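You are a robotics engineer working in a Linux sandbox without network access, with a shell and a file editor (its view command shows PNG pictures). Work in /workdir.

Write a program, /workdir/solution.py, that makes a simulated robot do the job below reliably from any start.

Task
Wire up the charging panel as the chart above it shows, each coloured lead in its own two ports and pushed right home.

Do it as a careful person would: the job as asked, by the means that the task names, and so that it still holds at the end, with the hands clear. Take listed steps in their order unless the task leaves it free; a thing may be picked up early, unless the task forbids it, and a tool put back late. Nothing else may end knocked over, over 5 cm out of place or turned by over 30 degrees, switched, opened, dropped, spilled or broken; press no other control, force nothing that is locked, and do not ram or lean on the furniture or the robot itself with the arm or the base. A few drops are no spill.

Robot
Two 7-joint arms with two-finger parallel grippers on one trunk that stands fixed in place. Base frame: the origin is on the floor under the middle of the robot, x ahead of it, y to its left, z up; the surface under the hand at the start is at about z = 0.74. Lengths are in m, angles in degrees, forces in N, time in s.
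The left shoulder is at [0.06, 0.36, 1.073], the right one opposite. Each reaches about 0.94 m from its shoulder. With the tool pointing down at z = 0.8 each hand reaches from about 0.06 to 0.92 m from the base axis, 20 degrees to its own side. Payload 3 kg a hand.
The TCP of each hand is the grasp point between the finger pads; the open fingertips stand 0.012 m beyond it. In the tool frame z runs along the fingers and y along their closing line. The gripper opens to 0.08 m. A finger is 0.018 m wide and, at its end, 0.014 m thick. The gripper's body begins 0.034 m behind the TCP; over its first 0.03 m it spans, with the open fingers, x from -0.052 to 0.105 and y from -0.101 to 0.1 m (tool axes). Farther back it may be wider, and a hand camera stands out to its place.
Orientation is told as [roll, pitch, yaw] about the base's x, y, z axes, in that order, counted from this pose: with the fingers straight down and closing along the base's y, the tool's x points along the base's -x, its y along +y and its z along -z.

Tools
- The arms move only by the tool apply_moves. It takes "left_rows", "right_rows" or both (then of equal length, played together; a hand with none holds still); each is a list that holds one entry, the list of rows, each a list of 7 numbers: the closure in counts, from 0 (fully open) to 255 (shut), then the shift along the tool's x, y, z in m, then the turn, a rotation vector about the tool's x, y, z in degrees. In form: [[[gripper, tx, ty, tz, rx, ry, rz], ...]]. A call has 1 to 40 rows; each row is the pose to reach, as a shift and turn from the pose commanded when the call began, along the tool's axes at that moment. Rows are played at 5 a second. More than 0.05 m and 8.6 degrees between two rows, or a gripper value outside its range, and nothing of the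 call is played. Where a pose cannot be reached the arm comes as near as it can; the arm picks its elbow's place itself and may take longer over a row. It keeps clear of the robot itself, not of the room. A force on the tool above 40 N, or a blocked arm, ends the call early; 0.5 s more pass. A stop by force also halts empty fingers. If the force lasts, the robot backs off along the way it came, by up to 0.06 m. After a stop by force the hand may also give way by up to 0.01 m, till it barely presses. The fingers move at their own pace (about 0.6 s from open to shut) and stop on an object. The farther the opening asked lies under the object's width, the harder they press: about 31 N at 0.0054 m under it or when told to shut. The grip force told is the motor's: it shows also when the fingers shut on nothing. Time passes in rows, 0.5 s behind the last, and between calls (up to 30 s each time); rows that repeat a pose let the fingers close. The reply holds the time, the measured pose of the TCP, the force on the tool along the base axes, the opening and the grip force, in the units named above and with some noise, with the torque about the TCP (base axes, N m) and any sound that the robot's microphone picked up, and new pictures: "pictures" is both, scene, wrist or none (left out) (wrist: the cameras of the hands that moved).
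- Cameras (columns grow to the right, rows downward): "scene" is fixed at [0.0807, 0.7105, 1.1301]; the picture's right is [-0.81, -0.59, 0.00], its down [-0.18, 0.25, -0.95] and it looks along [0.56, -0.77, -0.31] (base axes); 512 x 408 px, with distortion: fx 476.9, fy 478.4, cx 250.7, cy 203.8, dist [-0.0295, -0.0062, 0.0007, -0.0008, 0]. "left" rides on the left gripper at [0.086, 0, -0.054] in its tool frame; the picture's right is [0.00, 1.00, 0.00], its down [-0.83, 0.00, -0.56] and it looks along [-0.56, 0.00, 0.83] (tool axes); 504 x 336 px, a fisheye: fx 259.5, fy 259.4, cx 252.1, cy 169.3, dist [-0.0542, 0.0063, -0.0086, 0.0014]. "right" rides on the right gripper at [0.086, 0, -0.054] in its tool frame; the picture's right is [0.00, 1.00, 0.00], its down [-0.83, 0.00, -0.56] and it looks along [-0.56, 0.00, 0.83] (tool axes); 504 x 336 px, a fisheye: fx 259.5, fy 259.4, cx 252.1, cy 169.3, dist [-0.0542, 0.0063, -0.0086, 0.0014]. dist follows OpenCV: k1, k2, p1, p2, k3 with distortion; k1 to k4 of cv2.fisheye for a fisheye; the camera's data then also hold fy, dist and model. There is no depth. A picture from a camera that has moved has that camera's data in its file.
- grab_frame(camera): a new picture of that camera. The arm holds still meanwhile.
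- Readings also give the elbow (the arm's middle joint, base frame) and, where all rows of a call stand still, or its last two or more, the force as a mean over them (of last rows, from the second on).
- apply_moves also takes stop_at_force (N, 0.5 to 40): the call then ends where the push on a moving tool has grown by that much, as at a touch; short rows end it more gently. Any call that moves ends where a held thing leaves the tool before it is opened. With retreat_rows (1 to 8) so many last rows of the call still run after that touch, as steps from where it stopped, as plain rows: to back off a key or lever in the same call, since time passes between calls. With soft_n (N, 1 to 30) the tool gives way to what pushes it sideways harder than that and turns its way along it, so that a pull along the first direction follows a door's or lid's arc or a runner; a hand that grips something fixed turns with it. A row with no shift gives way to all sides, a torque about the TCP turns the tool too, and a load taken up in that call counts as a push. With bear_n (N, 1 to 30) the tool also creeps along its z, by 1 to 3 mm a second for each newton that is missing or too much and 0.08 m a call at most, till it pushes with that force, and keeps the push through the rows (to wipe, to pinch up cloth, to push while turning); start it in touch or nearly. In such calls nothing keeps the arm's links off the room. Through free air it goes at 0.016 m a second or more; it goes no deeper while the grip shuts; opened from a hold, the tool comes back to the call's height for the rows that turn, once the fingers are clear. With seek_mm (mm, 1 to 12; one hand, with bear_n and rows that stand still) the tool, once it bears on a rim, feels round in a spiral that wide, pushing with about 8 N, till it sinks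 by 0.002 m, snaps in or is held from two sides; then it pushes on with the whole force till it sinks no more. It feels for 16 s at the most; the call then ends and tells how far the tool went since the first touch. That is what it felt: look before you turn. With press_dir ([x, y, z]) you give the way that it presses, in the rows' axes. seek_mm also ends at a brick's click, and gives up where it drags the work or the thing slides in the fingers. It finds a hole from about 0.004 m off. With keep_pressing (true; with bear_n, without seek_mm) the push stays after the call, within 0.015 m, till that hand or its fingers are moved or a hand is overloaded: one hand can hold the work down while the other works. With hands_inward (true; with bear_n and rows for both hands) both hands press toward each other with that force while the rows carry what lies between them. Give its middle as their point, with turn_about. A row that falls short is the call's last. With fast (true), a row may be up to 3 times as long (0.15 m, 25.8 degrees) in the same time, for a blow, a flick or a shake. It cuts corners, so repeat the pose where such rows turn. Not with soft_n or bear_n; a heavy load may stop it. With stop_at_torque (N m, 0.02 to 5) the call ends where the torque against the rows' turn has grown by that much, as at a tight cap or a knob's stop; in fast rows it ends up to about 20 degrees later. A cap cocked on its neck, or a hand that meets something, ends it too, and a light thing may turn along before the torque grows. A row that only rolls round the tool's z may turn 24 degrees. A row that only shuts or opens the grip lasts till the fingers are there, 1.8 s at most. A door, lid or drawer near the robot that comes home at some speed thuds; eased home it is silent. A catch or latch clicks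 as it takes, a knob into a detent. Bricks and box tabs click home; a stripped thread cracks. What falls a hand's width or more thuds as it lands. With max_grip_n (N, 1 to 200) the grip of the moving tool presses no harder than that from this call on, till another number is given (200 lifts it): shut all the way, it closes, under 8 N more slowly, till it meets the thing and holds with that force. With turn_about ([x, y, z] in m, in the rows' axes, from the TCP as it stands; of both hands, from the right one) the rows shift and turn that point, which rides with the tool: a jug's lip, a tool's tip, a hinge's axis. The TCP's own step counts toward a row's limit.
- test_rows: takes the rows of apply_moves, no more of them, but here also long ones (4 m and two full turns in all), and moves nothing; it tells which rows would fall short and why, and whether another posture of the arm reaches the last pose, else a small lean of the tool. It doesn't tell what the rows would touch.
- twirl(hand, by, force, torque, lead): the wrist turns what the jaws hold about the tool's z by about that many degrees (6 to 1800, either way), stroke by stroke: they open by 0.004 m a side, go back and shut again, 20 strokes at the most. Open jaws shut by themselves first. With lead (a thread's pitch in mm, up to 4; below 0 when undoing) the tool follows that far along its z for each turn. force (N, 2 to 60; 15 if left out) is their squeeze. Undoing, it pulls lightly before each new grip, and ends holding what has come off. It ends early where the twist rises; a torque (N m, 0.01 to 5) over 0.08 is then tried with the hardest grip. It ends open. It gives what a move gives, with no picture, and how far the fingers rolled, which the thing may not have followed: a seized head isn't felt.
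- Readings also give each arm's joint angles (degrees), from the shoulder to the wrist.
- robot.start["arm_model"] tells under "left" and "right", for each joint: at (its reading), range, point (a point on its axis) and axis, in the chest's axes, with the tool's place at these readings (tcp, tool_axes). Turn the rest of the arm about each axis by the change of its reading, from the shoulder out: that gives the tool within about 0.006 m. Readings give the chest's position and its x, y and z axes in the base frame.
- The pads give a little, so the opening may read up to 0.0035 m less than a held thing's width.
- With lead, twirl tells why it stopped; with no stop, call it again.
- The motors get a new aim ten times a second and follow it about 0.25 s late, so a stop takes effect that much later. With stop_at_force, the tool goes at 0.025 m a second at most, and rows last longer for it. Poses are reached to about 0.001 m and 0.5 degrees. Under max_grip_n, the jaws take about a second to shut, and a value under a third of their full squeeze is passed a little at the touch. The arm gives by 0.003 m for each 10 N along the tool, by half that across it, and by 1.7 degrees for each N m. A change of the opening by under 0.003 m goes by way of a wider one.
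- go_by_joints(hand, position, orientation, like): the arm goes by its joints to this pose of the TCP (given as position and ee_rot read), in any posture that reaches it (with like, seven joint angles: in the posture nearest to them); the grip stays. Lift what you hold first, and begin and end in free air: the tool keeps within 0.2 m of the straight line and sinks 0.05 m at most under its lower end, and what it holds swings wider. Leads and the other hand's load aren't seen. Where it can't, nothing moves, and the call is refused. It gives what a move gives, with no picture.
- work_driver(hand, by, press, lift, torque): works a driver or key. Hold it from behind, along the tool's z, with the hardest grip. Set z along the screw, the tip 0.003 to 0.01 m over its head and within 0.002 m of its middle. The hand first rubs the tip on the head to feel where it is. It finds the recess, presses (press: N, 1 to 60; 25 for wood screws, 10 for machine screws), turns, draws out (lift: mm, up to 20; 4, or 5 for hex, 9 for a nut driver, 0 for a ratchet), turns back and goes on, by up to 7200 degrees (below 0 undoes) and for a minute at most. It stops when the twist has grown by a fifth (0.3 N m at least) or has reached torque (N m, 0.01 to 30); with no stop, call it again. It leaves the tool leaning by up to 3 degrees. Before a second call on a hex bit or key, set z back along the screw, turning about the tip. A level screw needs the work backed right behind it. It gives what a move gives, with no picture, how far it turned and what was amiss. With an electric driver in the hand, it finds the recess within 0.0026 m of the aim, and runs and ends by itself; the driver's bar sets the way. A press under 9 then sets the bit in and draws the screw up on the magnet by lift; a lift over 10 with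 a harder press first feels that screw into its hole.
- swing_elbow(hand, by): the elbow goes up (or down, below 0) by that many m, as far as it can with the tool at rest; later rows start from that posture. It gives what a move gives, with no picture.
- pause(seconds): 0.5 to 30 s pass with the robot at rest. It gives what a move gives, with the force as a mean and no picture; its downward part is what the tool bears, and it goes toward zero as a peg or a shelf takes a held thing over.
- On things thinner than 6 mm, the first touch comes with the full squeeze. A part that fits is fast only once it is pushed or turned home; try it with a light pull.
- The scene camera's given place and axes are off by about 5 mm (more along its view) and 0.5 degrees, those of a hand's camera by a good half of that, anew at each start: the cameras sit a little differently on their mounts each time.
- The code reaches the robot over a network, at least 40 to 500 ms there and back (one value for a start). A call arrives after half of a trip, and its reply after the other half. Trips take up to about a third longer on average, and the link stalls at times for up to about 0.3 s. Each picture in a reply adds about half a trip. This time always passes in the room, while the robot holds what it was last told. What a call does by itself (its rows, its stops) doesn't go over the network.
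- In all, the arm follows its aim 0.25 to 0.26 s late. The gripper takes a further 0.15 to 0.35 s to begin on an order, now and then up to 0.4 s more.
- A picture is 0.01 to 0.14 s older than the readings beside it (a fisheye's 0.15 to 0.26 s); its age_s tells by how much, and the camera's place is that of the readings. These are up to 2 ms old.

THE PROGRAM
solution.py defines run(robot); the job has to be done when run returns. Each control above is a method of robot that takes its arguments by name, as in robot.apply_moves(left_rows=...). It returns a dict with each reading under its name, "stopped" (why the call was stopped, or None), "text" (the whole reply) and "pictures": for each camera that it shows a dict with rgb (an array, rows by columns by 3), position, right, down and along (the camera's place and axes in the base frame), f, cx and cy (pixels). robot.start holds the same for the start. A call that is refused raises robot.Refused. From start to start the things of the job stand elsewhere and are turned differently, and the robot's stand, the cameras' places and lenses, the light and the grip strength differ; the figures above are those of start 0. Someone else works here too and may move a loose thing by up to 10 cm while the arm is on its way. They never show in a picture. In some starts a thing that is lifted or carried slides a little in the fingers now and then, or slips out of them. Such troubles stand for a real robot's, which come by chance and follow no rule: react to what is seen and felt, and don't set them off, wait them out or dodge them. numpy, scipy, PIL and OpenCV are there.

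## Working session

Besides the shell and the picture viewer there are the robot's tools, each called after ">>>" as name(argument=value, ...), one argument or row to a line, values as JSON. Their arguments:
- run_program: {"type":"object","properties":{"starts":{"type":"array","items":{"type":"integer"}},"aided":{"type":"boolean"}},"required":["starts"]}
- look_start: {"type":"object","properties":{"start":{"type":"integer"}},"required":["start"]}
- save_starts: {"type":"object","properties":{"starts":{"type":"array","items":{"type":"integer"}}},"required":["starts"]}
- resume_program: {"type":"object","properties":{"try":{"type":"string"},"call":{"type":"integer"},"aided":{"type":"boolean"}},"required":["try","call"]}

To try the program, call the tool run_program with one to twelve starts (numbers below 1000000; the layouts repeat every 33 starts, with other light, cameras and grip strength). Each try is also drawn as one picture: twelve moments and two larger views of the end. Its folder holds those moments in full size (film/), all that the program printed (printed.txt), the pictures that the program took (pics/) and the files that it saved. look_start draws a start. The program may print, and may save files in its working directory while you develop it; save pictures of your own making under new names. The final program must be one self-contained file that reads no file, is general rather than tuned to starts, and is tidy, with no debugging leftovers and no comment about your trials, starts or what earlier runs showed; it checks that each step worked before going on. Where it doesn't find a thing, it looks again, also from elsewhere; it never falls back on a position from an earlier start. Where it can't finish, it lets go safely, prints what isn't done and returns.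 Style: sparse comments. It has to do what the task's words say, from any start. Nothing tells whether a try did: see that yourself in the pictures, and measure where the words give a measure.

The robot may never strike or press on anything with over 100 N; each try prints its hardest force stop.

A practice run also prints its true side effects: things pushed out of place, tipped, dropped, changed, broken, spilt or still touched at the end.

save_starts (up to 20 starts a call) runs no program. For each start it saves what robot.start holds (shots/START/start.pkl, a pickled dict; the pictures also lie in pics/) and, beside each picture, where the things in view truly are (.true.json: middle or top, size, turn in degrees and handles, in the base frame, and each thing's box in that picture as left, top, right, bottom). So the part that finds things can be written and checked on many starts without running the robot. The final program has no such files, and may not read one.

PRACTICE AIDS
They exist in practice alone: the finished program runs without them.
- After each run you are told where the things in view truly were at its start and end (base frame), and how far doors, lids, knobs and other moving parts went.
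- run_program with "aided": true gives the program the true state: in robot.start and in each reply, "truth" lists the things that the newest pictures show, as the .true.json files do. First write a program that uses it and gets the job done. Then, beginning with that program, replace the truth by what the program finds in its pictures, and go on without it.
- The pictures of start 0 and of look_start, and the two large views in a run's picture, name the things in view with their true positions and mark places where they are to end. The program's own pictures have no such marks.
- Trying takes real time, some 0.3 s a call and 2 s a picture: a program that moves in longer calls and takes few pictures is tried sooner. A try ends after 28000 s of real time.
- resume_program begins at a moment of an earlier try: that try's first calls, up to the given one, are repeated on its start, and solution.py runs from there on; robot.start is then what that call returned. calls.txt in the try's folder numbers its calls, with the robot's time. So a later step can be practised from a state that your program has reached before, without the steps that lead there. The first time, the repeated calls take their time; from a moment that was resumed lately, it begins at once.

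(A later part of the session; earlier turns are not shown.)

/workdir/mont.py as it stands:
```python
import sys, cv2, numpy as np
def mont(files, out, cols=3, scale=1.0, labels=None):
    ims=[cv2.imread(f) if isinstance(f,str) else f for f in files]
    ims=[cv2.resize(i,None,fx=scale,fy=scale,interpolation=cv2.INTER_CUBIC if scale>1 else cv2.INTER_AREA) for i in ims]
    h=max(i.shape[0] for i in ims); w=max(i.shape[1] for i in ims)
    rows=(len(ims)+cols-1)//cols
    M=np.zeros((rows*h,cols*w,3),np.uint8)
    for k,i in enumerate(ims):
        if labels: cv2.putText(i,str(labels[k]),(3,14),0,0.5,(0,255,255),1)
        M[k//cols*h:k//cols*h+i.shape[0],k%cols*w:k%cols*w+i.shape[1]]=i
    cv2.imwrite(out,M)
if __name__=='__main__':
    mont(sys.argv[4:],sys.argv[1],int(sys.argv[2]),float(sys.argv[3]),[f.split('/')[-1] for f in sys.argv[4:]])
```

View /workdir/v/a.png

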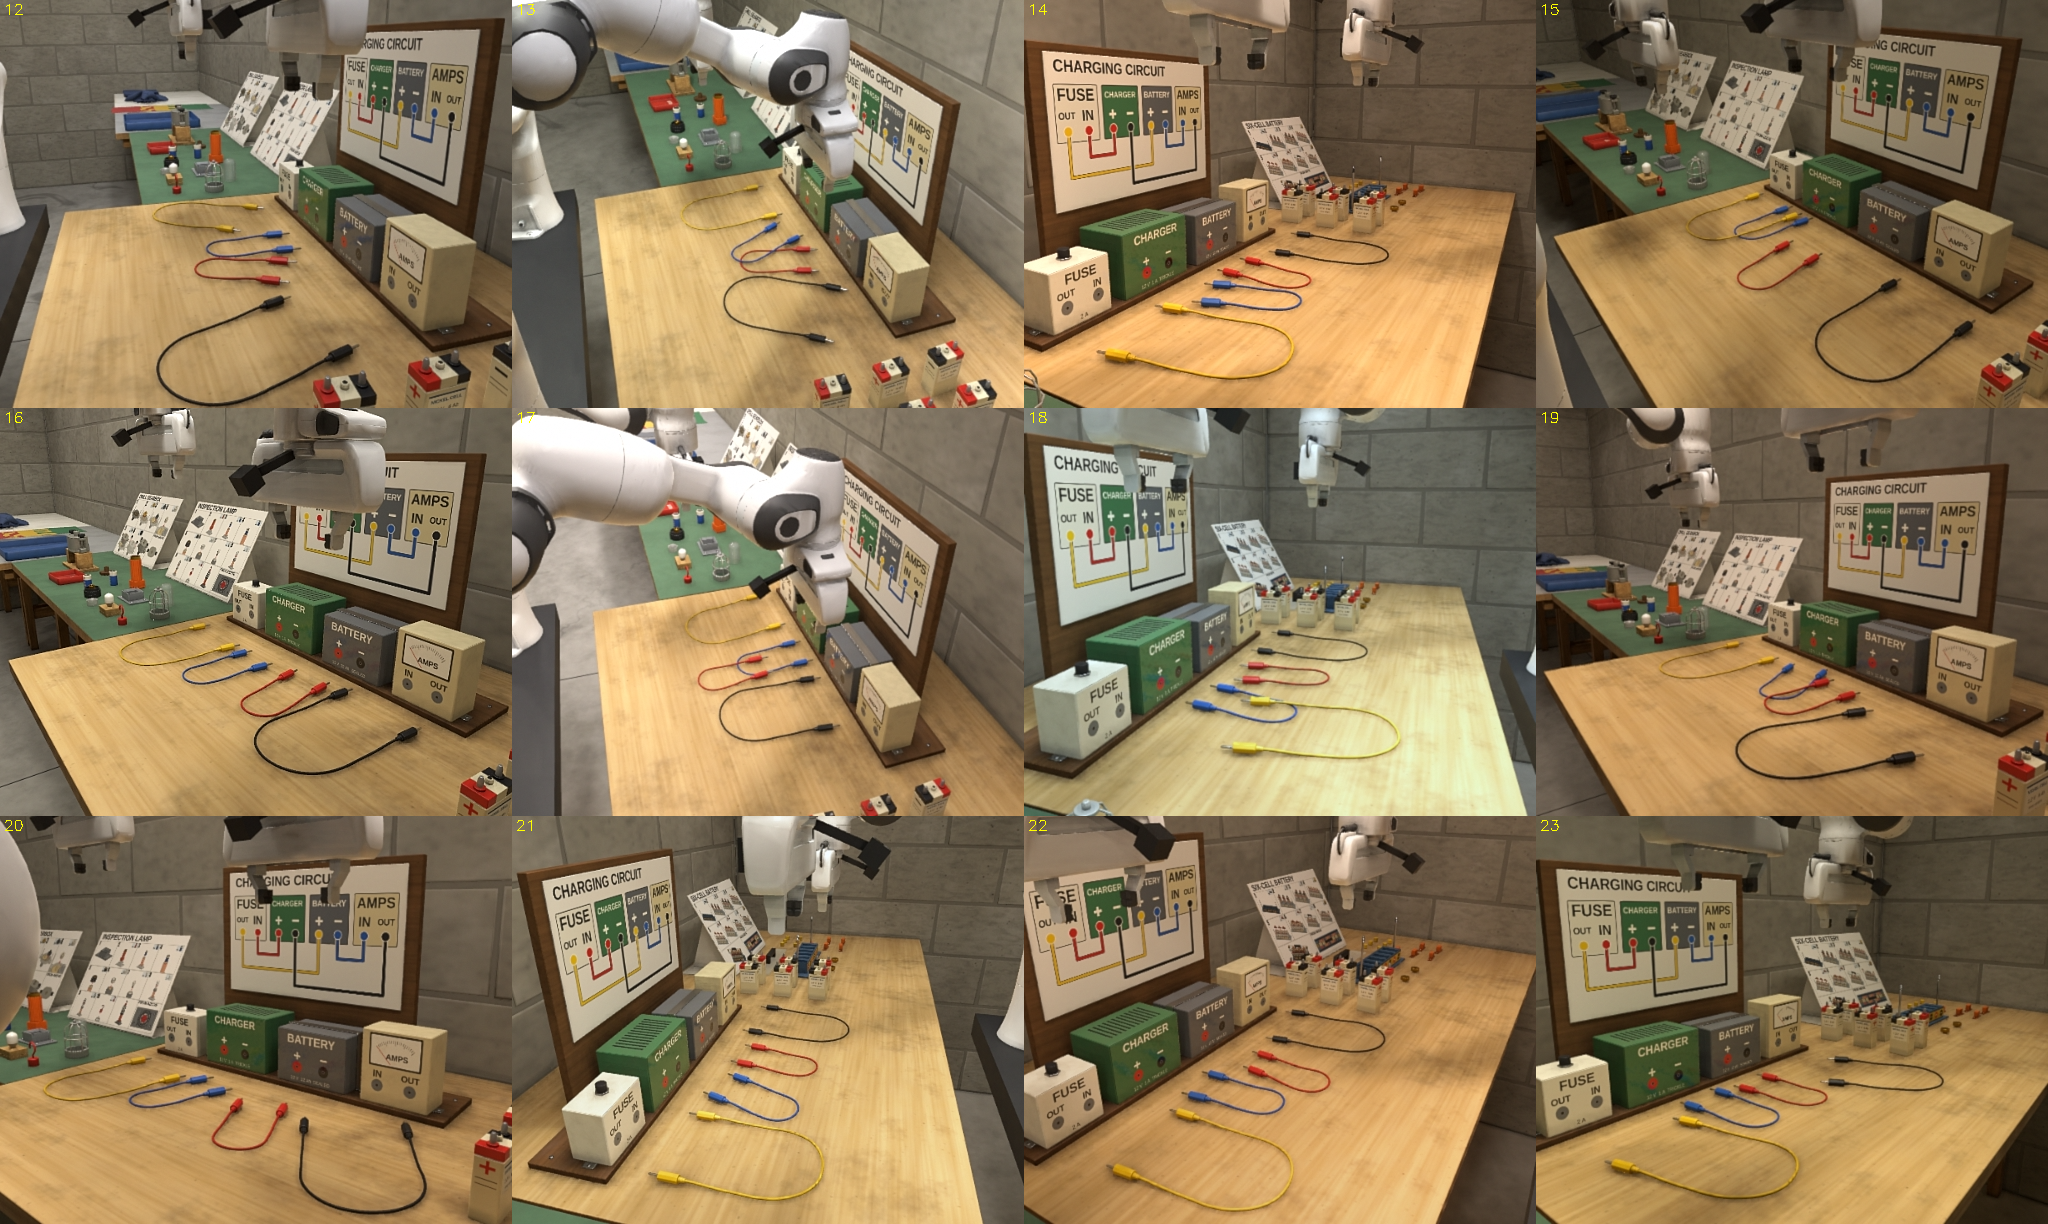

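View /workdir/v/b.png

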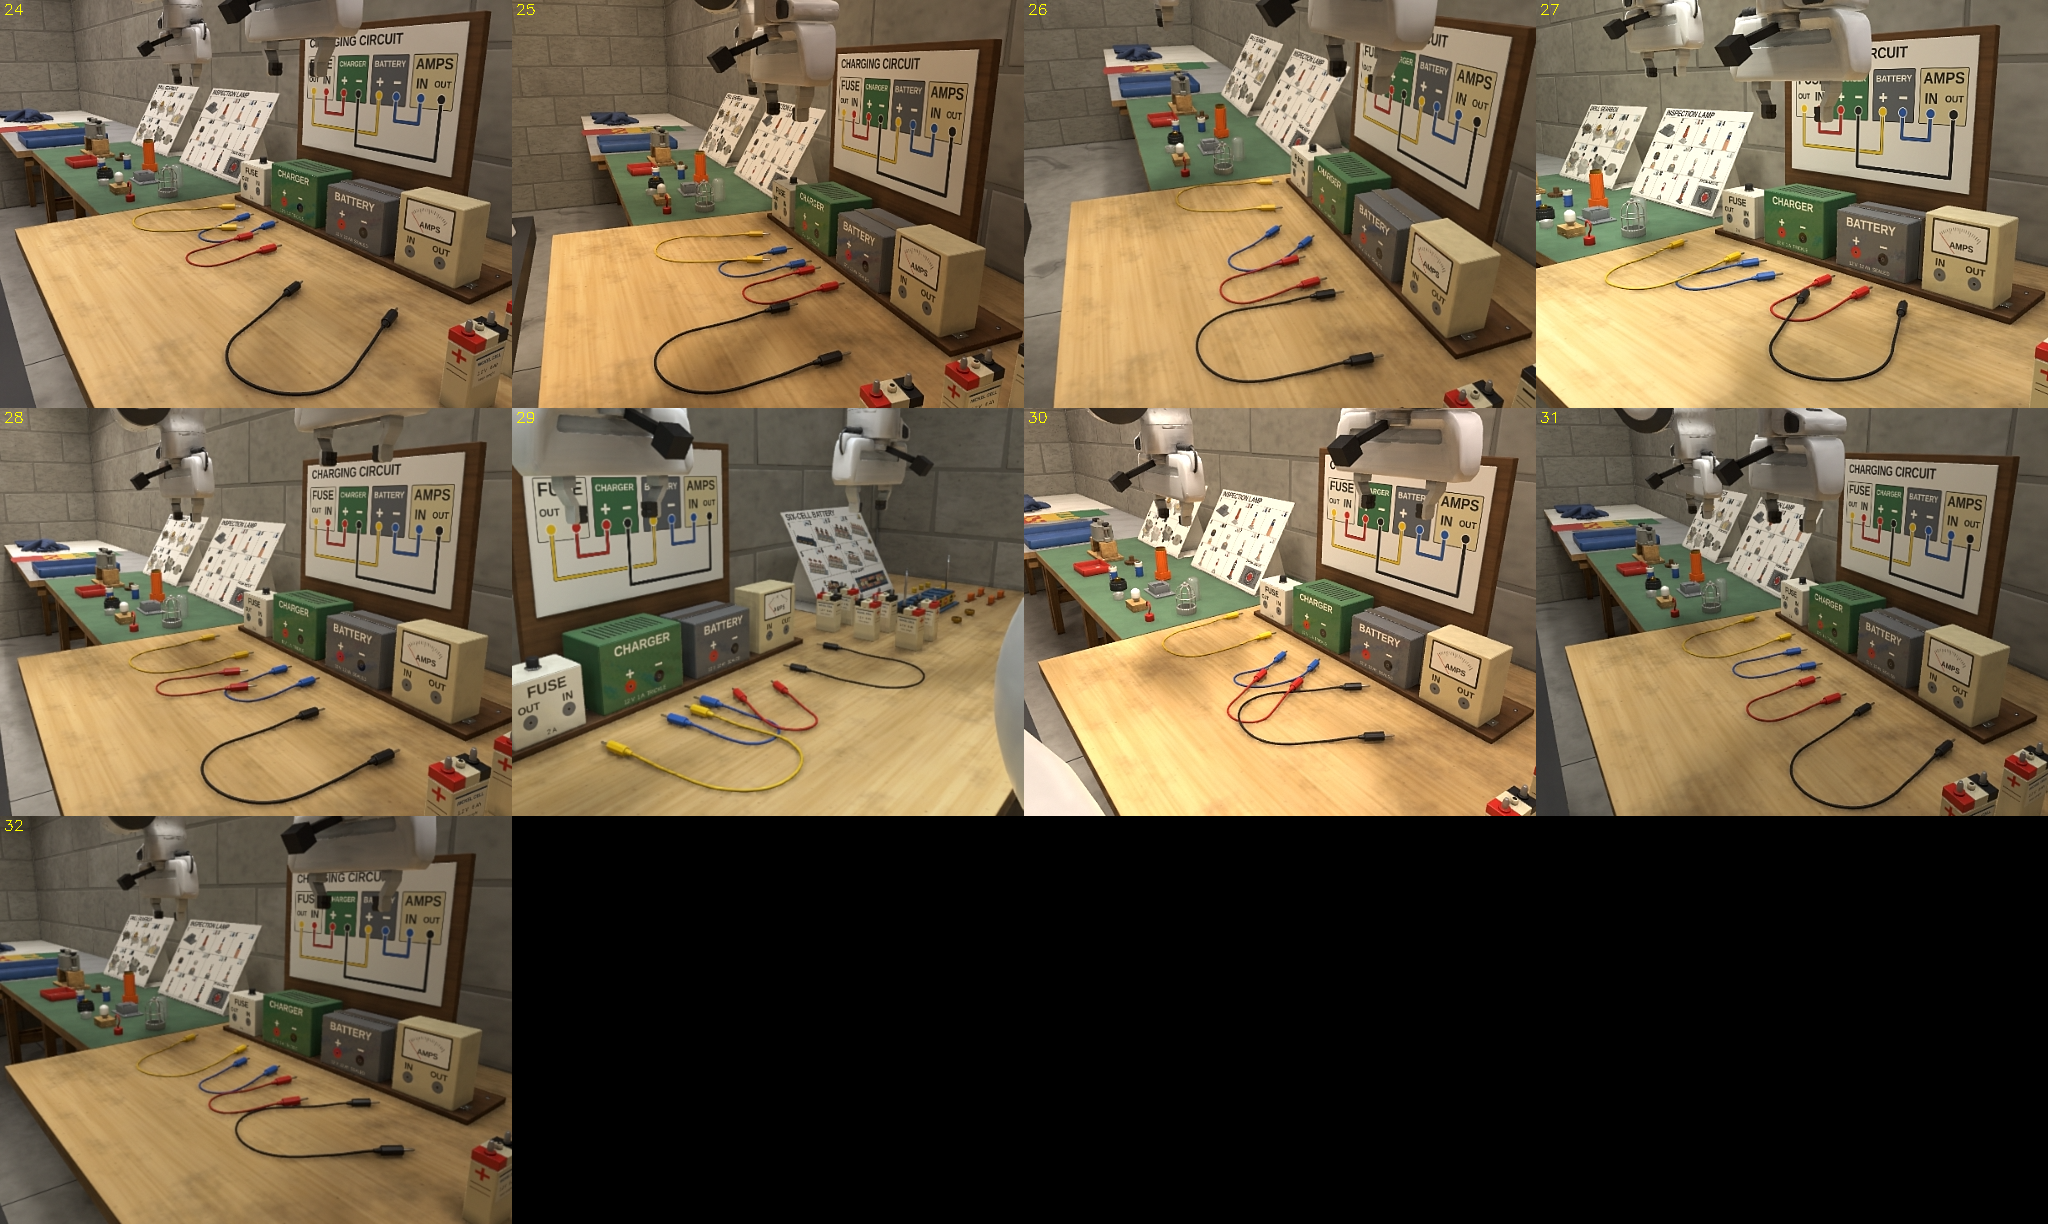

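View /workdir/v/c.png

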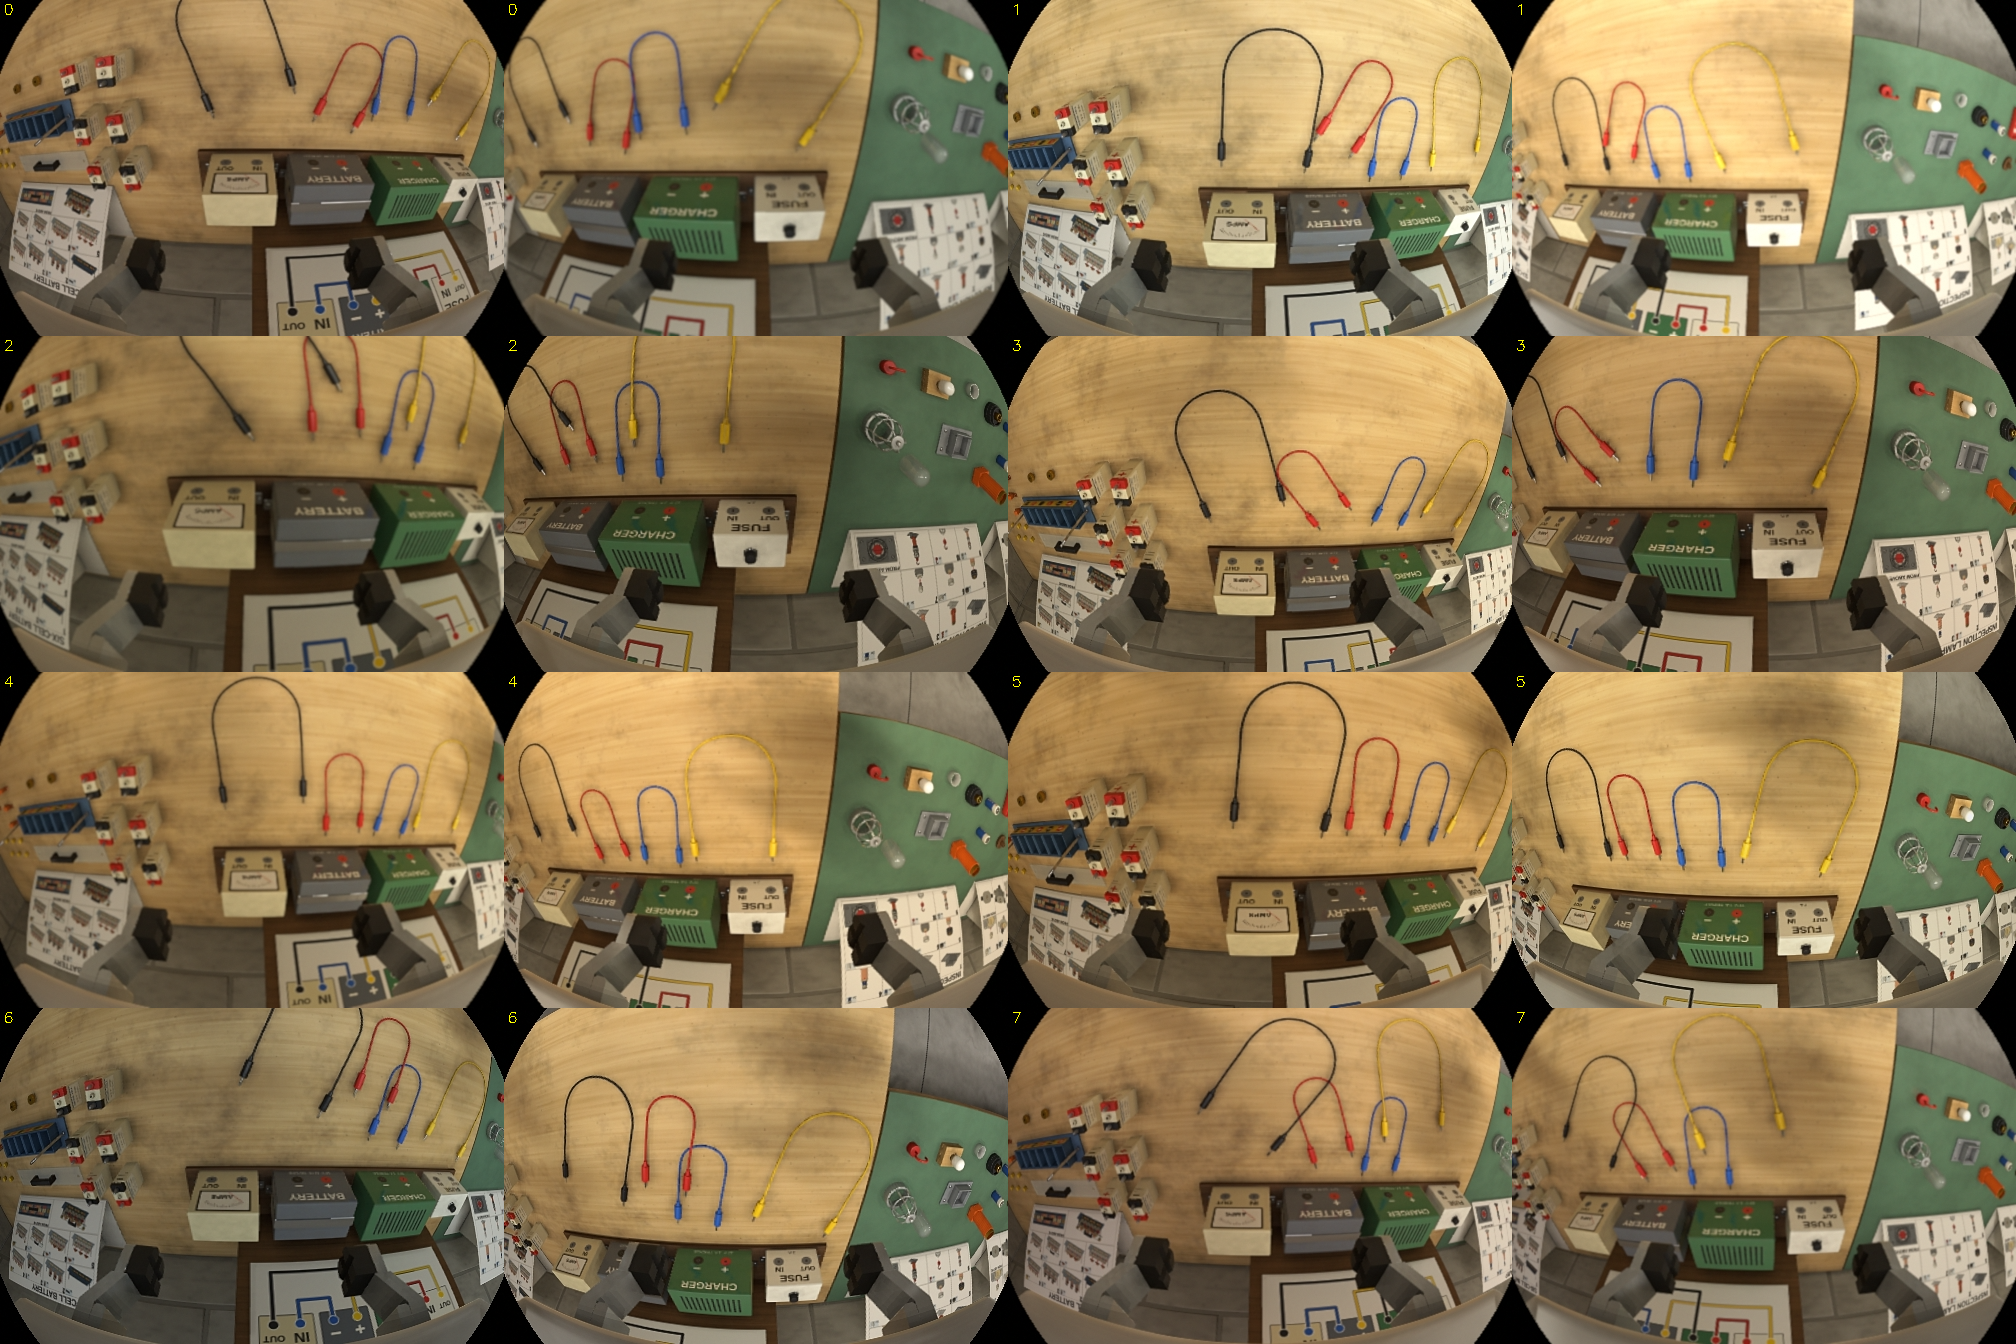

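```bash
mkdir -p /workdir/exp; cd /workdir; cat > exp/base.py <<'E'
import numpy as np, pickle, time
from scipy.spatial.transform import Rotation as Rot
R0=np.diag([-1.,1,-1])
def rot(ax,deg): return Rot.from_euler(ax,deg,degrees=True).as_matrix()
def ori(head,tilt,flip=False): return rot('z',head)@rot('y',-tilt)@R0@rot('z',180 if flip else 0)
class Bot:
    def __init__(s,robot):
        s.r=robot; s.last=dict(robot.start); s.grip={'left':0,'right':0}; s.log=[]
    def pose(s,h):
        return np.array(s.last[h+'_position'],float), Rot.from_euler('xyz',s.last[h+'_ee_rot'],degrees=True).as_matrix()@R0
    def take(s,res,tag=None):
        s.last.update({k:v for k,v in res.items()})
        s.log.append((tag,{k:v for k,v in res.items()}))
        return res
    def rows(s,h,way,step=0.04,turn=8.0,hold=0):
        p0,Ra=s.pose(h); p,R=p0,Ra; rows=[]
        for q,Q in way:
            q=np.array(q,float); Q=R if Q is None else Q
            rv=Rot.from_matrix(R.T@Q).as_rotvec()
            n=max(1,int(np.ceil(max(np.linalg.norm(q-p)/step,np.degrees(np.linalg.norm(rv))/turn))))
            for i in range(1,n+1):
                pi=p+(q-p)*i/n; Ri=R@Rot.from_rotvec(rv*i/n).as_matrix()
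                rows.append([s.grip[h],*(Ra.T@(pi-p0)).tolist(),*Rot.from_matrix(Ra.T@Ri).as_rotvec(degrees=True).tolist()])
            p,R=q,Q
        return rows+[rows[-1]]*hold
    def go(s,h,p,R=None,step=0.04,turn=8.0,hold=1,tag=None,**kw):
        rows=s.rows(h,[(p,R)],step,turn,hold)
        if len(rows)>40:
            s.take(s.r.apply_moves(**{h+'_rows':[rows[:30]]}))
            return s.go(h,p,R,step,turn,hold,tag,**kw)
        res=s.take(s.r.apply_moves(**{h+'_rows':[rows]},**kw),tag)
        q,Q=s.pose(h)
        e=0 if R is None else np.degrees(np.linalg.norm(Rot.from_matrix(Q.T@R).as_rotvec()))
        print(tag,h,'t',res['time_s'],'pos',q,'err %.1fmm %.1fdeg'%(1e3*np.linalg.norm(q-p),e),'F',res[h+'_wrist_force'],'w',res[h+'_width'],'j',res[h+'_joint angles'],res['stopped'])
        return res
    def jaws(s,h,width,**kw):
        s.grip[h]=float(np.clip(255*(1-width/0.08),0,255))
        res=s.take(s.r.apply_moves(**{h+'_rows':[[[s.grip[h],0,0,0,0,0,0]]*3]},**kw),'jaws')
        print('jaws',h,res[h+'_width'],res[h+'_gripper_force'],res[h+'_wrist_force'],res['stopped'])
        return res
    def pic(s,c,tag=None):
        return s.take(s.r.grab_frame(camera=c),tag)
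    def save(s):
        pickle.dump(s.log,open('log.pkl','wb'))
E
cat exp/base.py > solution.py; cat >> solution.py <<'E'
def run(robot):
    b=Bot(robot)
    h='left'
    r=b.go(h,[0.60,0.25,0.92],ori(0,20),pictures='both',tag='v1')
    print(r['text'])
    b.go(h,[0.66,0.22,0.82],ori(0,20),pictures='both',tag='v2')
    b.go(h,[0.66,0.12,0.82],ori(0,20),pictures='wrist',tag='v3')
    b.go(h,[0.55,0.12,0.95],ori(0,50),pictures='wrist',tag='v4')
    b.jaws(h,0.02)
    b.go(h,[0.47,0.22,0.85],ori(0,0))
    for t in (0,10,15,20,25):
        b.go(h,[0.47,0.22,0.79],ori(0,t))
        r=b.go(h,[0.47,0.22,0.74],ori(0,t),step=0.003,stop_at_force=2,tag='touch%d'%t,hold=0)
    print(r['text'])
    b.go(h,[0.47,0.22,0.90],ori(0,0),pictures='both')
    b.go(h,[0.56,0.22,0.90],ori(-90,0))
    b.go(h,[0.56,0.22,0.90],ori(0,0,True),pictures='both')
    for t in (0,30,40,45,50,55,60):
        b.go(h,[0.55,0.21,0.80],ori(0,t,True))
        b.go(h,[0.55,0.21,0.74],ori(0,t,True),step=0.003,stop_at_force=2,tag='ftouch%d'%t,hold=0,**({'pictures':'both'} if t==45 else {}))
        b.go(h,[0.55,0.21,0.80])
    b.go(h,[0.66,0.22,0.83],ori(0,45,True),pictures='both',tag='f1')
    b.save()
E
```

```text
(no output)
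```

>>> run_program(
  starts=[0],
)

```text
start 0: the program ran to its end; ended at 72 s after 41 calls; force stops 0; side effects: none; picture: runs/003_start0/film.png
truly, at the start (base frame, m): red patch lead middle [0.574, 0.032, 0.743]; red banana plug middle [0.681, 0.039, 0.747], turned 69.0 degrees; red banana plug middle [0.659, -0.044, 0.747], turned 70.0 degrees; yellow patch lead middle [0.514, 0.363, 0.743]; yellow banana plug middle [0.68, 0.36, 0.747], turned 61.0 degrees; yellow banana plug middle [0.605, 0.224, 0.747], turned 61.0 degrees; blue patch lead middle [0.544, 0.119, 0.745]; blue banana plug middle [0.644, 0.163, 0.747], turned 90.0 degrees; blue banana plug middle [0.65, 0.074, 0.747], turned 86.0 degrees; black patch lead middle [0.49, -0.218, 0.743]; black banana plug middle [0.605, -0.098, 0.747], turned 108.0 degrees; black banana plug middle [0.653, -0.246, 0.747], turned 108.0 degrees; wire guard middle [0.61, 0.54, 0.783], turned 90.0 degrees; swivel hook middle [0.505, 0.545, 0.767], turned -90.0 degrees; wet cell middle [0.55, -0.402, 0.792], turned -94.0 degrees; wet cell middle [0.655, -0.402, 0.792], turned -88.0 degrees
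truly, at the end (base frame, m): red patch lead middle [0.574, 0.032, 0.743]; red banana plug middle [0.681, 0.039, 0.747], turned 69.0 degrees; red banana plug middle [0.659, -0.044, 0.747], turned 70.0 degrees; yellow patch lead middle [0.514, 0.363, 0.743]; yellow banana plug middle [0.68, 0.36, 0.747], turned 61.0 degrees; yellow banana plug middle [0.605, 0.224, 0.747], turned 61.0 degrees; blue patch lead middle [0.544, 0.119, 0.745]; blue banana plug middle [0.644, 0.163, 0.747], turned 90.0 degrees; blue banana plug middle [0.65, 0.074, 0.747], turned 86.0 degrees; black patch lead middle [0.49, -0.218, 0.743]; black banana plug middle [0.605, -0.098, 0.747], turned 108.0 degrees; black banana plug middle [0.653, -0.246, 0.747], turned 108.0 degrees; wire guard middle [0.61, 0.54, 0.783], turned 90.0 degrees; swivel hook middle [0.505, 0.545, 0.767], turned -90.0 degrees; lamp globe middle [0.675, 0.625, 0.774], turned 90.0 degrees; wet cell middle [0.55, -0.402, 0.792], turned -94.0 degrees
pose now lies on the row's line, as far along as the tool got
None left t 55.3 pos [0.5497 0.2099 0.8011] err 1.1mm 0.0deg F [1.4, -0.1, -0.1] w 0.02 j [32.6, 29.0, -6.3, 145.5, 27.2, -23.7, -180.0] None
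None left t 56.9 pos [0.5508 0.209  0.801 ] err 1.6mm 2.6deg F [0.1, 0.1, -0.1] w 0.02 j [56.5, 37.3, -33.9, 148.0, 1.0, -32.5, -146.7] None
ftouch40 left t 57.9 pos [0.5513 0.2083 0.7991] err 59.1mm 2.5deg F [-0.1, 0.4, 0.4] w 0.02 j [55.0, 37.2, -31.9, 147.7, 2.9, -32.6, -148.7] None
None left t 58.9 pos [0.5501 0.2095 0.8001] err 0.5mm 0.0deg F [0.3, 0.1, 0.2] w 0.02 j [56.5, 37.5, -33.9, 148.1, 0.8, -32.7, -146.5] None
None left t 59.7 pos [0.5502 0.2097 0.8002] err 0.4mm 7.6deg F [0.4, -0.7, 0.2] w 0.02 j [56.5, 37.5, -33.9, 148.1, 0.8, -32.7, -146.5] None
ftouch45 left t 60.7 pos [0.5503 0.2097 0.7986] err 58.6mm 7.6deg F [1.0, -0.1, 1.0] w 0.02 j [56.4, 37.8, -33.8, 148.0, 0.8, -32.8, -146.3] None
None left t 61.8 pos [0.5498 0.2104 0.7999] err 0.5mm 0.0deg F [-0.1, 0.6, -0.1] w 0.02 j [56.4, 37.5, -33.9, 148.2, 0.7, -32.9, -146.4] None
None left t 62.6 pos [0.5506 0.2101 0.8012] err 1.3mm 12.2deg F [0.2, 0.6, -0.2] w 0.02 j [60.1, 39.1, -38.1, 148.1, -3.0, -33.0, -141.6] None
ftouch50 left t 63.7 pos [0.551  0.2105 0.8011] err 61.1mm 11.9deg F [0.5, -0.5, 0.0] w 0.02 j [60.6, 39.4, -38.4, 148.1, -2.1, -33.0, -141.6] None
None left t 64.7 pos [0.5499 0.2096 0.8   ] err 0.4mm 0.0deg F [0.4, 0.1, 0.9] w 0.02 j [59.7, 39.0, -36.8, 148.2, -0.2, -33.1, -143.6] None
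None left t 65.6 pos [0.5499 0.2096 0.7999] err 0.4mm 16.9deg F [0.4, -0.3, 0.1] w 0.02 j [59.7, 39.0, -36.8, 148.2, -0.2, -33.1, -143.6] None
ftouch55 left t 66.6 pos [0.5504 0.2088 0.7991] err 59.1mm 16.9deg F [-0.3, -0.1, 0.3] w 0.02 j [59.6, 39.3, -36.7, 147.9, -0.1, -33.1, -143.4] None
None left t 67.6 pos [0.5497 0.2096 0.8001] err 0.5mm 0.0deg F [-0.4, -0.8, 0.6] w 0.02 j [59.7, 39.0, -36.8, 148.2, -0.2, -33.1, -143.5] None
None left t 68.4 pos [0.5497 0.2096 0.8001] err 0.5mm 21.9deg F [-0.6, 0.3, -0.6] w 0.02 j [59.7, 39.0, -36.8, 148.2, -0.2, -33.1, -143.5] None
ftouch60 left t 69.4 pos [0.5497 0.2096 0.8001] err 60.1mm 21.8deg F [-0.6, 0.8, 0.6] w 0.02 j [62.4, 40.2, -39.6, 148.1, -2.1, -32.7, -140.8] None
None left t 70.4 pos [0.5497 0.2095 0.8   ] err 0.6mm 0.0deg F [0.4, 0.9, 0.2] w 0.02 j [62.4, 40.2, -39.6, 148.1, -2.0, -32.7, -140.8] None
f1 left t 71.7 pos [0.6595 0.2204 0.8323] err 2.4mm 0.6deg F [-0.2, 0.7, 0.0] w 0.02 j [51.2, 43.5, -38.9, 132.4, -9.2, -30.5, -139.3] None
```

```bash
cd /workdir; ls runs/003_start0 runs/003_start0/pics; head -c 6500 runs/003_start0/printed.txt
```

```text
runs/003_start0:
calls.txt
film
film.png
log.pkl
pics
printed.txt
solution.py

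runs/003_start0/pics:
000_left.json
000_left.png
000_right.json
000_right.png
000_scene.json
000_scene.png
001_left.json
001_left.png
001_scene.json
001_scene.png
002_left.json
002_left.png
002_scene.json
002_scene.png
003_left.json
003_left.png
004_left.json
004_left.png
021_left.json
021_left.png
021_scene.json
021_scene.png
023_left.json
023_left.png
023_scene.json
023_scene.png
037_left.json
037_left.png
037_scene.json
037_scene.png
049_left.json
049_left.png
049_scene.json
049_scene.png
v1 left t 1.6 pos [0.5999 0.251  0.919 ] err 1.4mm 0.1deg F [0.0, 0.2, 0.5] w 0.0799 j [8.2, 9.1, 1.7, 139.6, -18.6, 12.1, 27.5] None
time_s: 1.6
left_position: [0.5999, 0.251, 0.919]
left_ee_rot: [0.1, -20.1, 0.0]
left_wrist_force: [0.0, 0.2, 0.5]
left_wrist_torque: [0.0, -0.01, 0.01]
left_width: 0.0799
left_gripper_force: 0.1
left_joint angles: [8.2, 9.1, 1.7, 139.6, -18.6, 12.1, 27.5]
left_elbow: [0.1886, 0.3408, 1.371]
right_position: [0.576, -0.1658, 1.1365]
right_ee_rot: [0.0, 0.0, 0.0]
right_wrist_force: [0.7, 0.6, -0.2]
right_wrist_torque: [0.01, 0.01, 0.01]
right_width: 0.08
right_gripper_force: 0.0
right_joint angles: [13.9, -1.6, 6.6, 110.7, 0.2, 70.9, 20.5]
right_elbow: [0.127, -0.3338, 1.3903]
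left joints allow a turn about the tool's z of: [270.0, -150.0]
chest position: [0.0001, 0.0002, 1.0732]
chest axes: [[1.0, -0.0001, 0.0], [0.0001, 1.0, 0.0], [0.0, 0.0, 1.0]]
v2 left t 3.1 pos [0.6599 0.2198 0.8208] err 0.8mm 0.2deg F [0.0, 0.6, -0.4] w 0.0799 j [13.8, 30.6, -2.9, 124.3, -23.4, 6.0, 34.5] None
v3 left t 4.7 pos [0.6609 0.1176 0.8208] err 2.7mm 0.2deg F [0.0, 0.6, -1.0] w 0.0799 j [26.1, 34.1, -5.5, 117.0, -22.4, 11.2, 43.5] None
v4 left t 6.6 pos [0.551  0.1199 0.9478] err 2.4mm 0.5deg F [0.2, -0.2, 0.8] w 0.0799 j [107.1, 43.2, -82.9, 148.3, -30.7, -21.5, 76.7] None
jaws left 0.02 0.1 [0.8, 0.1, -0.2] None
None left t 10.6 pos [0.4672 0.2201 0.8515] err 3.2mm 0.4deg F [-0.1, 0.1, -0.1] w 0.02 j [51.6, 7.1, -31.0, 150.7, 9.8, 23.4, 12.0] None
None left t 11.8 pos [0.4695 0.2193 0.7897] err 0.9mm 0.3deg F [0.0, -0.9, -0.1] w 0.02 j [44.8, 19.2, -20.9, 147.7, 24.9, 15.9, 0.7] None
touch0 left t 15.4 pos [0.4721 0.221  0.7523] err 12.5mm 0.2deg F [-0.2, 0.5, 1.2] w 0.02 j [38.4, 25.9, -13.6, 145.0, 30.7, 11.4, -4.3] stopped in row 15 (left hand): the force on the tool changed by as much as was asked; the commanded pose now lies on the row's line, as far along as the tool got
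None left t 16.6 pos [0.4705 0.2209 0.7902] err 1.0mm 0.4deg F [0.6, -0.6, 0.6] w 0.02 j [40.6, 19.5, -13.5, 152.1, 32.1, -0.1, -3.6] None
touch10 left t 20.1 pos [0.4696 0.2186 0.7537] err 13.8mm 0.4deg F [-1.2, 0.5, 3.9] w 0.02 j [31.0, 26.5, -3.2, 149.7, 33.2, -6.4, -4.9] stopped in row 15 (left hand): the force on the tool changed by as much as was asked; the commanded pose now lies on the row's line, as far along as the tool got
None left t 21.1 pos [0.4695 0.2212 0.7885] err 2.0mm 0.4deg F [0.4, -0.6, 0.2] w 0.02 j [35.3, 20.6, -6.7, 153.7, 33.7, -8.5, -5.0] None
touch15 left t 24.4 pos [0.4702 0.2196 0.7542] err 14.2mm 0.4deg F [0.7, 0.9, -0.4] w 0.02 j [27.6, 27.6, 0.5, 151.3, 31.1, -13.8, -3.1] stopped in row 14 (left hand): the force on the tool changed by as much as was asked; the commanded pose now lies on the row's line, as far along as the tool got
None left t 25.4 pos [0.47   0.2205 0.7918] err 1.9mm 0.4deg F [-0.2, 1.1, -0.9] w 0.02 j [30.4, 22.0, -0.7, 155.5, 33.0, -18.1, -3.4] None
touch20 left t 28.9 pos [0.4702 0.2193 0.7545] err 14.5mm 0.3deg F [-1.0, 0.3, 1.1] w 0.02 j [25.3, 30.0, 3.2, 153.0, 28.4, -23.6, -0.2] stopped in row 14 (left hand): the force on the tool changed by as much as was asked; the commanded pose now lies on the row's line, as far along as the tool got
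None left t 29.9 pos [0.4703 0.2205 0.7904] err 0.7mm 0.4deg F [0.4, 0.2, -0.3] w 0.02 j [27.2, 24.3, 2.5, 156.7, 30.1, -25.9, -1.0] None
touch25 left t 33.2 pos [0.4695 0.221  0.7548] err 14.8mm 0.3deg F [0.4, 0.4, 0.1] w 0.02 j [24.2, 32.5, 4.3, 154.1, 26.0, -32.1, 1.9] stopped in row 14 (left hand): the force on the tool changed by as much as was asked; the commanded pose now lies on the row's line, as far along as the tool got
time_s: 33.2
left_position: [0.4695, 0.221, 0.7548]
left_ee_rot: [0.0, -25.2, -0.2]
left_wrist_force: [0.4, 0.4, 0.1]
left_wrist_torque: [0.0, 0.01, -0.02]
left_width: 0.02
left_gripper_force: 0.1
left_joint angles: [24.2, 32.5, 4.3, 154.1, 26.0, -32.1, 1.9]
left_elbow: [0.2768, 0.2588, 1.2946]
right_position: [0.5759, -0.1658, 1.1367]
right_ee_rot: [0.0, 0.0, 0.0]
right_wrist_force: [0.3, -0.3, 0.2]
right_wrist_torque: [-0.03, -0.02, 0.01]
right_width: 0.08
right_gripper_force: 0.1
right_joint angles: [13.9, -1.7, 6.6, 110.7, 0.2, 70.9, 20.5]
right_elbow: [0.127, -0.3338, 1.3903]
left joints allow a turn about the tool's z of: [270.0, -120.0]
chest position: [-0.0, 0.0002, 1.0732]
chest axes: [[1.0, 0.0, 0.0], [0.0, 1.0, 0.0], [0.0, 0.0, 1.0]]
stopped in row 14 (left hand): the force on the tool changed by as much as was asked; the commanded pose now lies on the row's line, as far along as the tool got
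None left t 35.1 pos [0.4682 0.221  0.9007] err 2.2mm 0.2deg F [-0.2, 0.9, -0.3] w 0.02 j [81.4, -4.3, -63.6, 150.3, -6.9, 31.7, 23.6] None
None left t 38.4 pos [0.5615 0.2191 0.8992] err 1.9mm 0.1deg F [-0.1, -0.5, -0.8] w 0.02 j [61.8, 15.6, -45.5, 132.6, 18.2, 37.9, -87.1] None
None left t 41.6 pos [0.5613 0.2199 0.8999] err 1.3mm 0.1deg F [1.4, 0.6, -0.3] w 0.02 j [47.7, 12.5, -31.7, 133.0, 11.1, 36.7, -172.2] None
None left t 43.1 pos [0.549  0.2103 0.7982] err 2.1mm 0.1deg F [1.0, 0.8, 0.1] w 0.02 j [43.1, 26.0, -23.1, 133.3, 24.7, 24.5, -180.4] None
ftouch0 left t 47.4 pos [0.5498 0.2102 0.7525] err 12.5mm 0.1deg F [-0.2, 0.8, 0.7] w 0.02 j [38.2, 32.8, -17.2, 130.8, 28.4, 19.8, -183.3] stopped in row 18 (left hand): the force on the tool changed by as much as was asked; the commanded pose now lies on the row's line, as far along as the tool got
None left t 48.5 pos [0.5491 0.2094 0.7996] err 1.2mm 0.0deg F [0.0, 0.4, -0.1] w 0.02 j [41.4, 25.5, -21.6, 133.4, 22.8, 24.3, -179.0] None
None left t 50.1 pos [0.551  0.2107 0.7996] err 1.3mm 0.3deg F [0.3, -0.2, 0.4] w 0.02 j [31.5, 29.3, -5.0, 145.0, 29.1, -23.7, -181.9] None
ftouch30 left t 54.1 pos [0.5506 0.2105 0.7551] err 15.1mm 0.2deg F [-0.6, -0.2, 1.0] w 0.02 j [28.3, 37.5, -2.6, 142.0, 24.6, -28.6, -178.0] stopped in row 17 (left hand): the force on the tool changed by as much as was asked; the commanded pose now lies on the row's line, as far along as the tool got
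None left t 55.3 pos [0.5497 0.2099 0.8011] err 1.1mm 0.0deg F [1.4, -0.1, -0.1] w 0.02 j [32.6, 29.0, -6.3, 145.5, 27.2, -23.7, -180.0] None
None left t 56.9 pos [0.5508 0.209  0.801 ] err 1.6mm 2.6deg F [0.1, 0.1, -0.1] w 0.02 j [56.5, 37.3, -33.9, 148.0, 1.0, -32.5, -146.7] None
ftouch40 left t 57.9 pos [0.5513 0.2083 0.7991] err 59.1mm 2.5deg F [-0.1, 0.4, 0.4] w 0.02 j [55.0, 37.2, -31.9, 147.7, 2.9, -32.6, -148.7] None
None left t 58.9 pos [0.5501 
```

View /workdir/runs/003_start0/film.png

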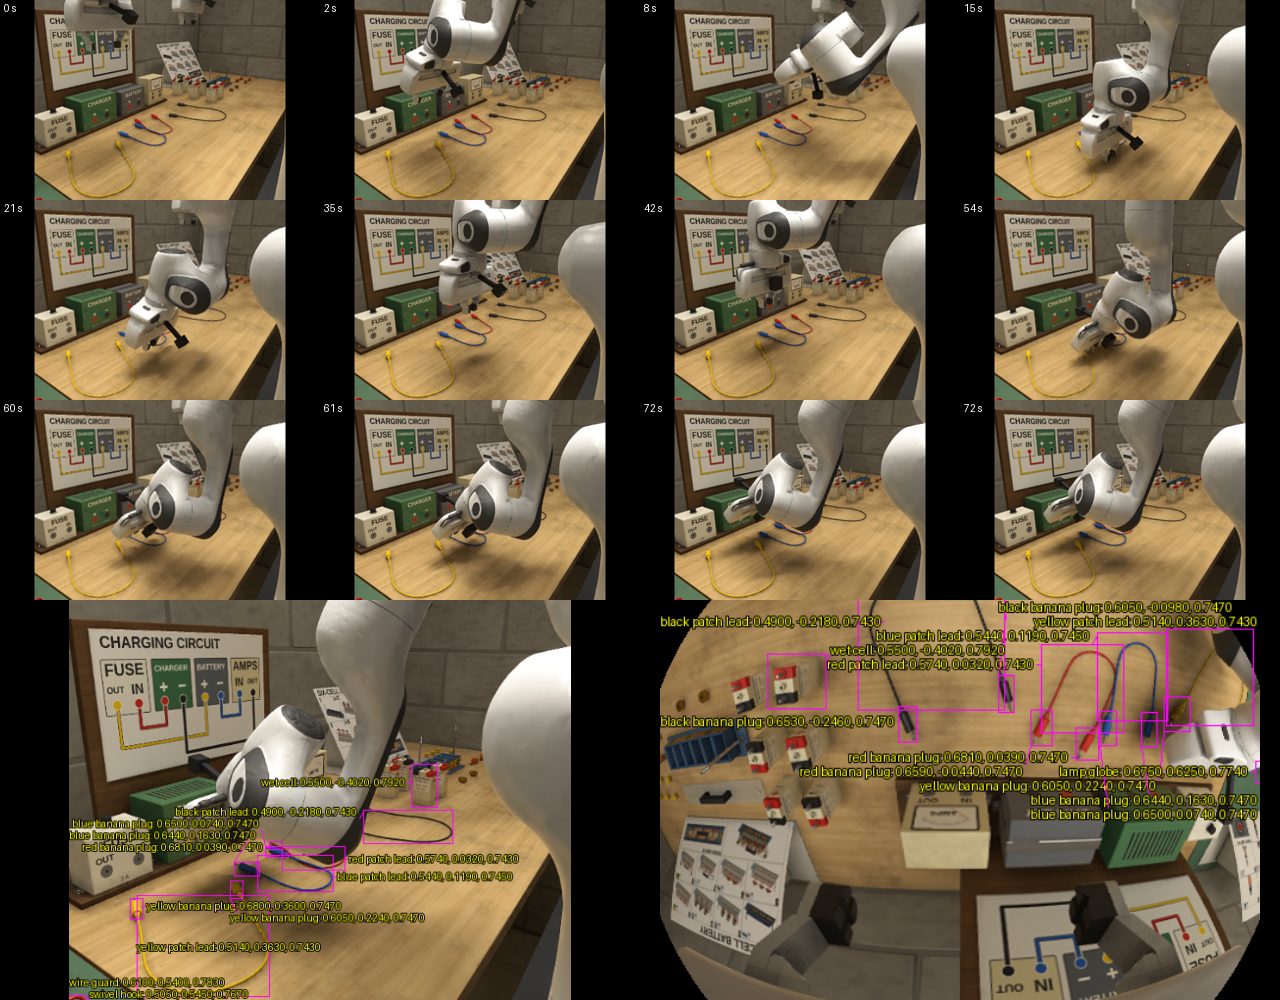

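```bash
cd /workdir; P=runs/003_start0/pics; python3 mont.py v/a.png 2 2 $P/001_left.png $P/002_left.png $P/004_left.png $P/049_left.png; python3 mont.py v/b.png 2 2 $P/002_scene.png $P/021_scene.png
```

```text
(no output)
```

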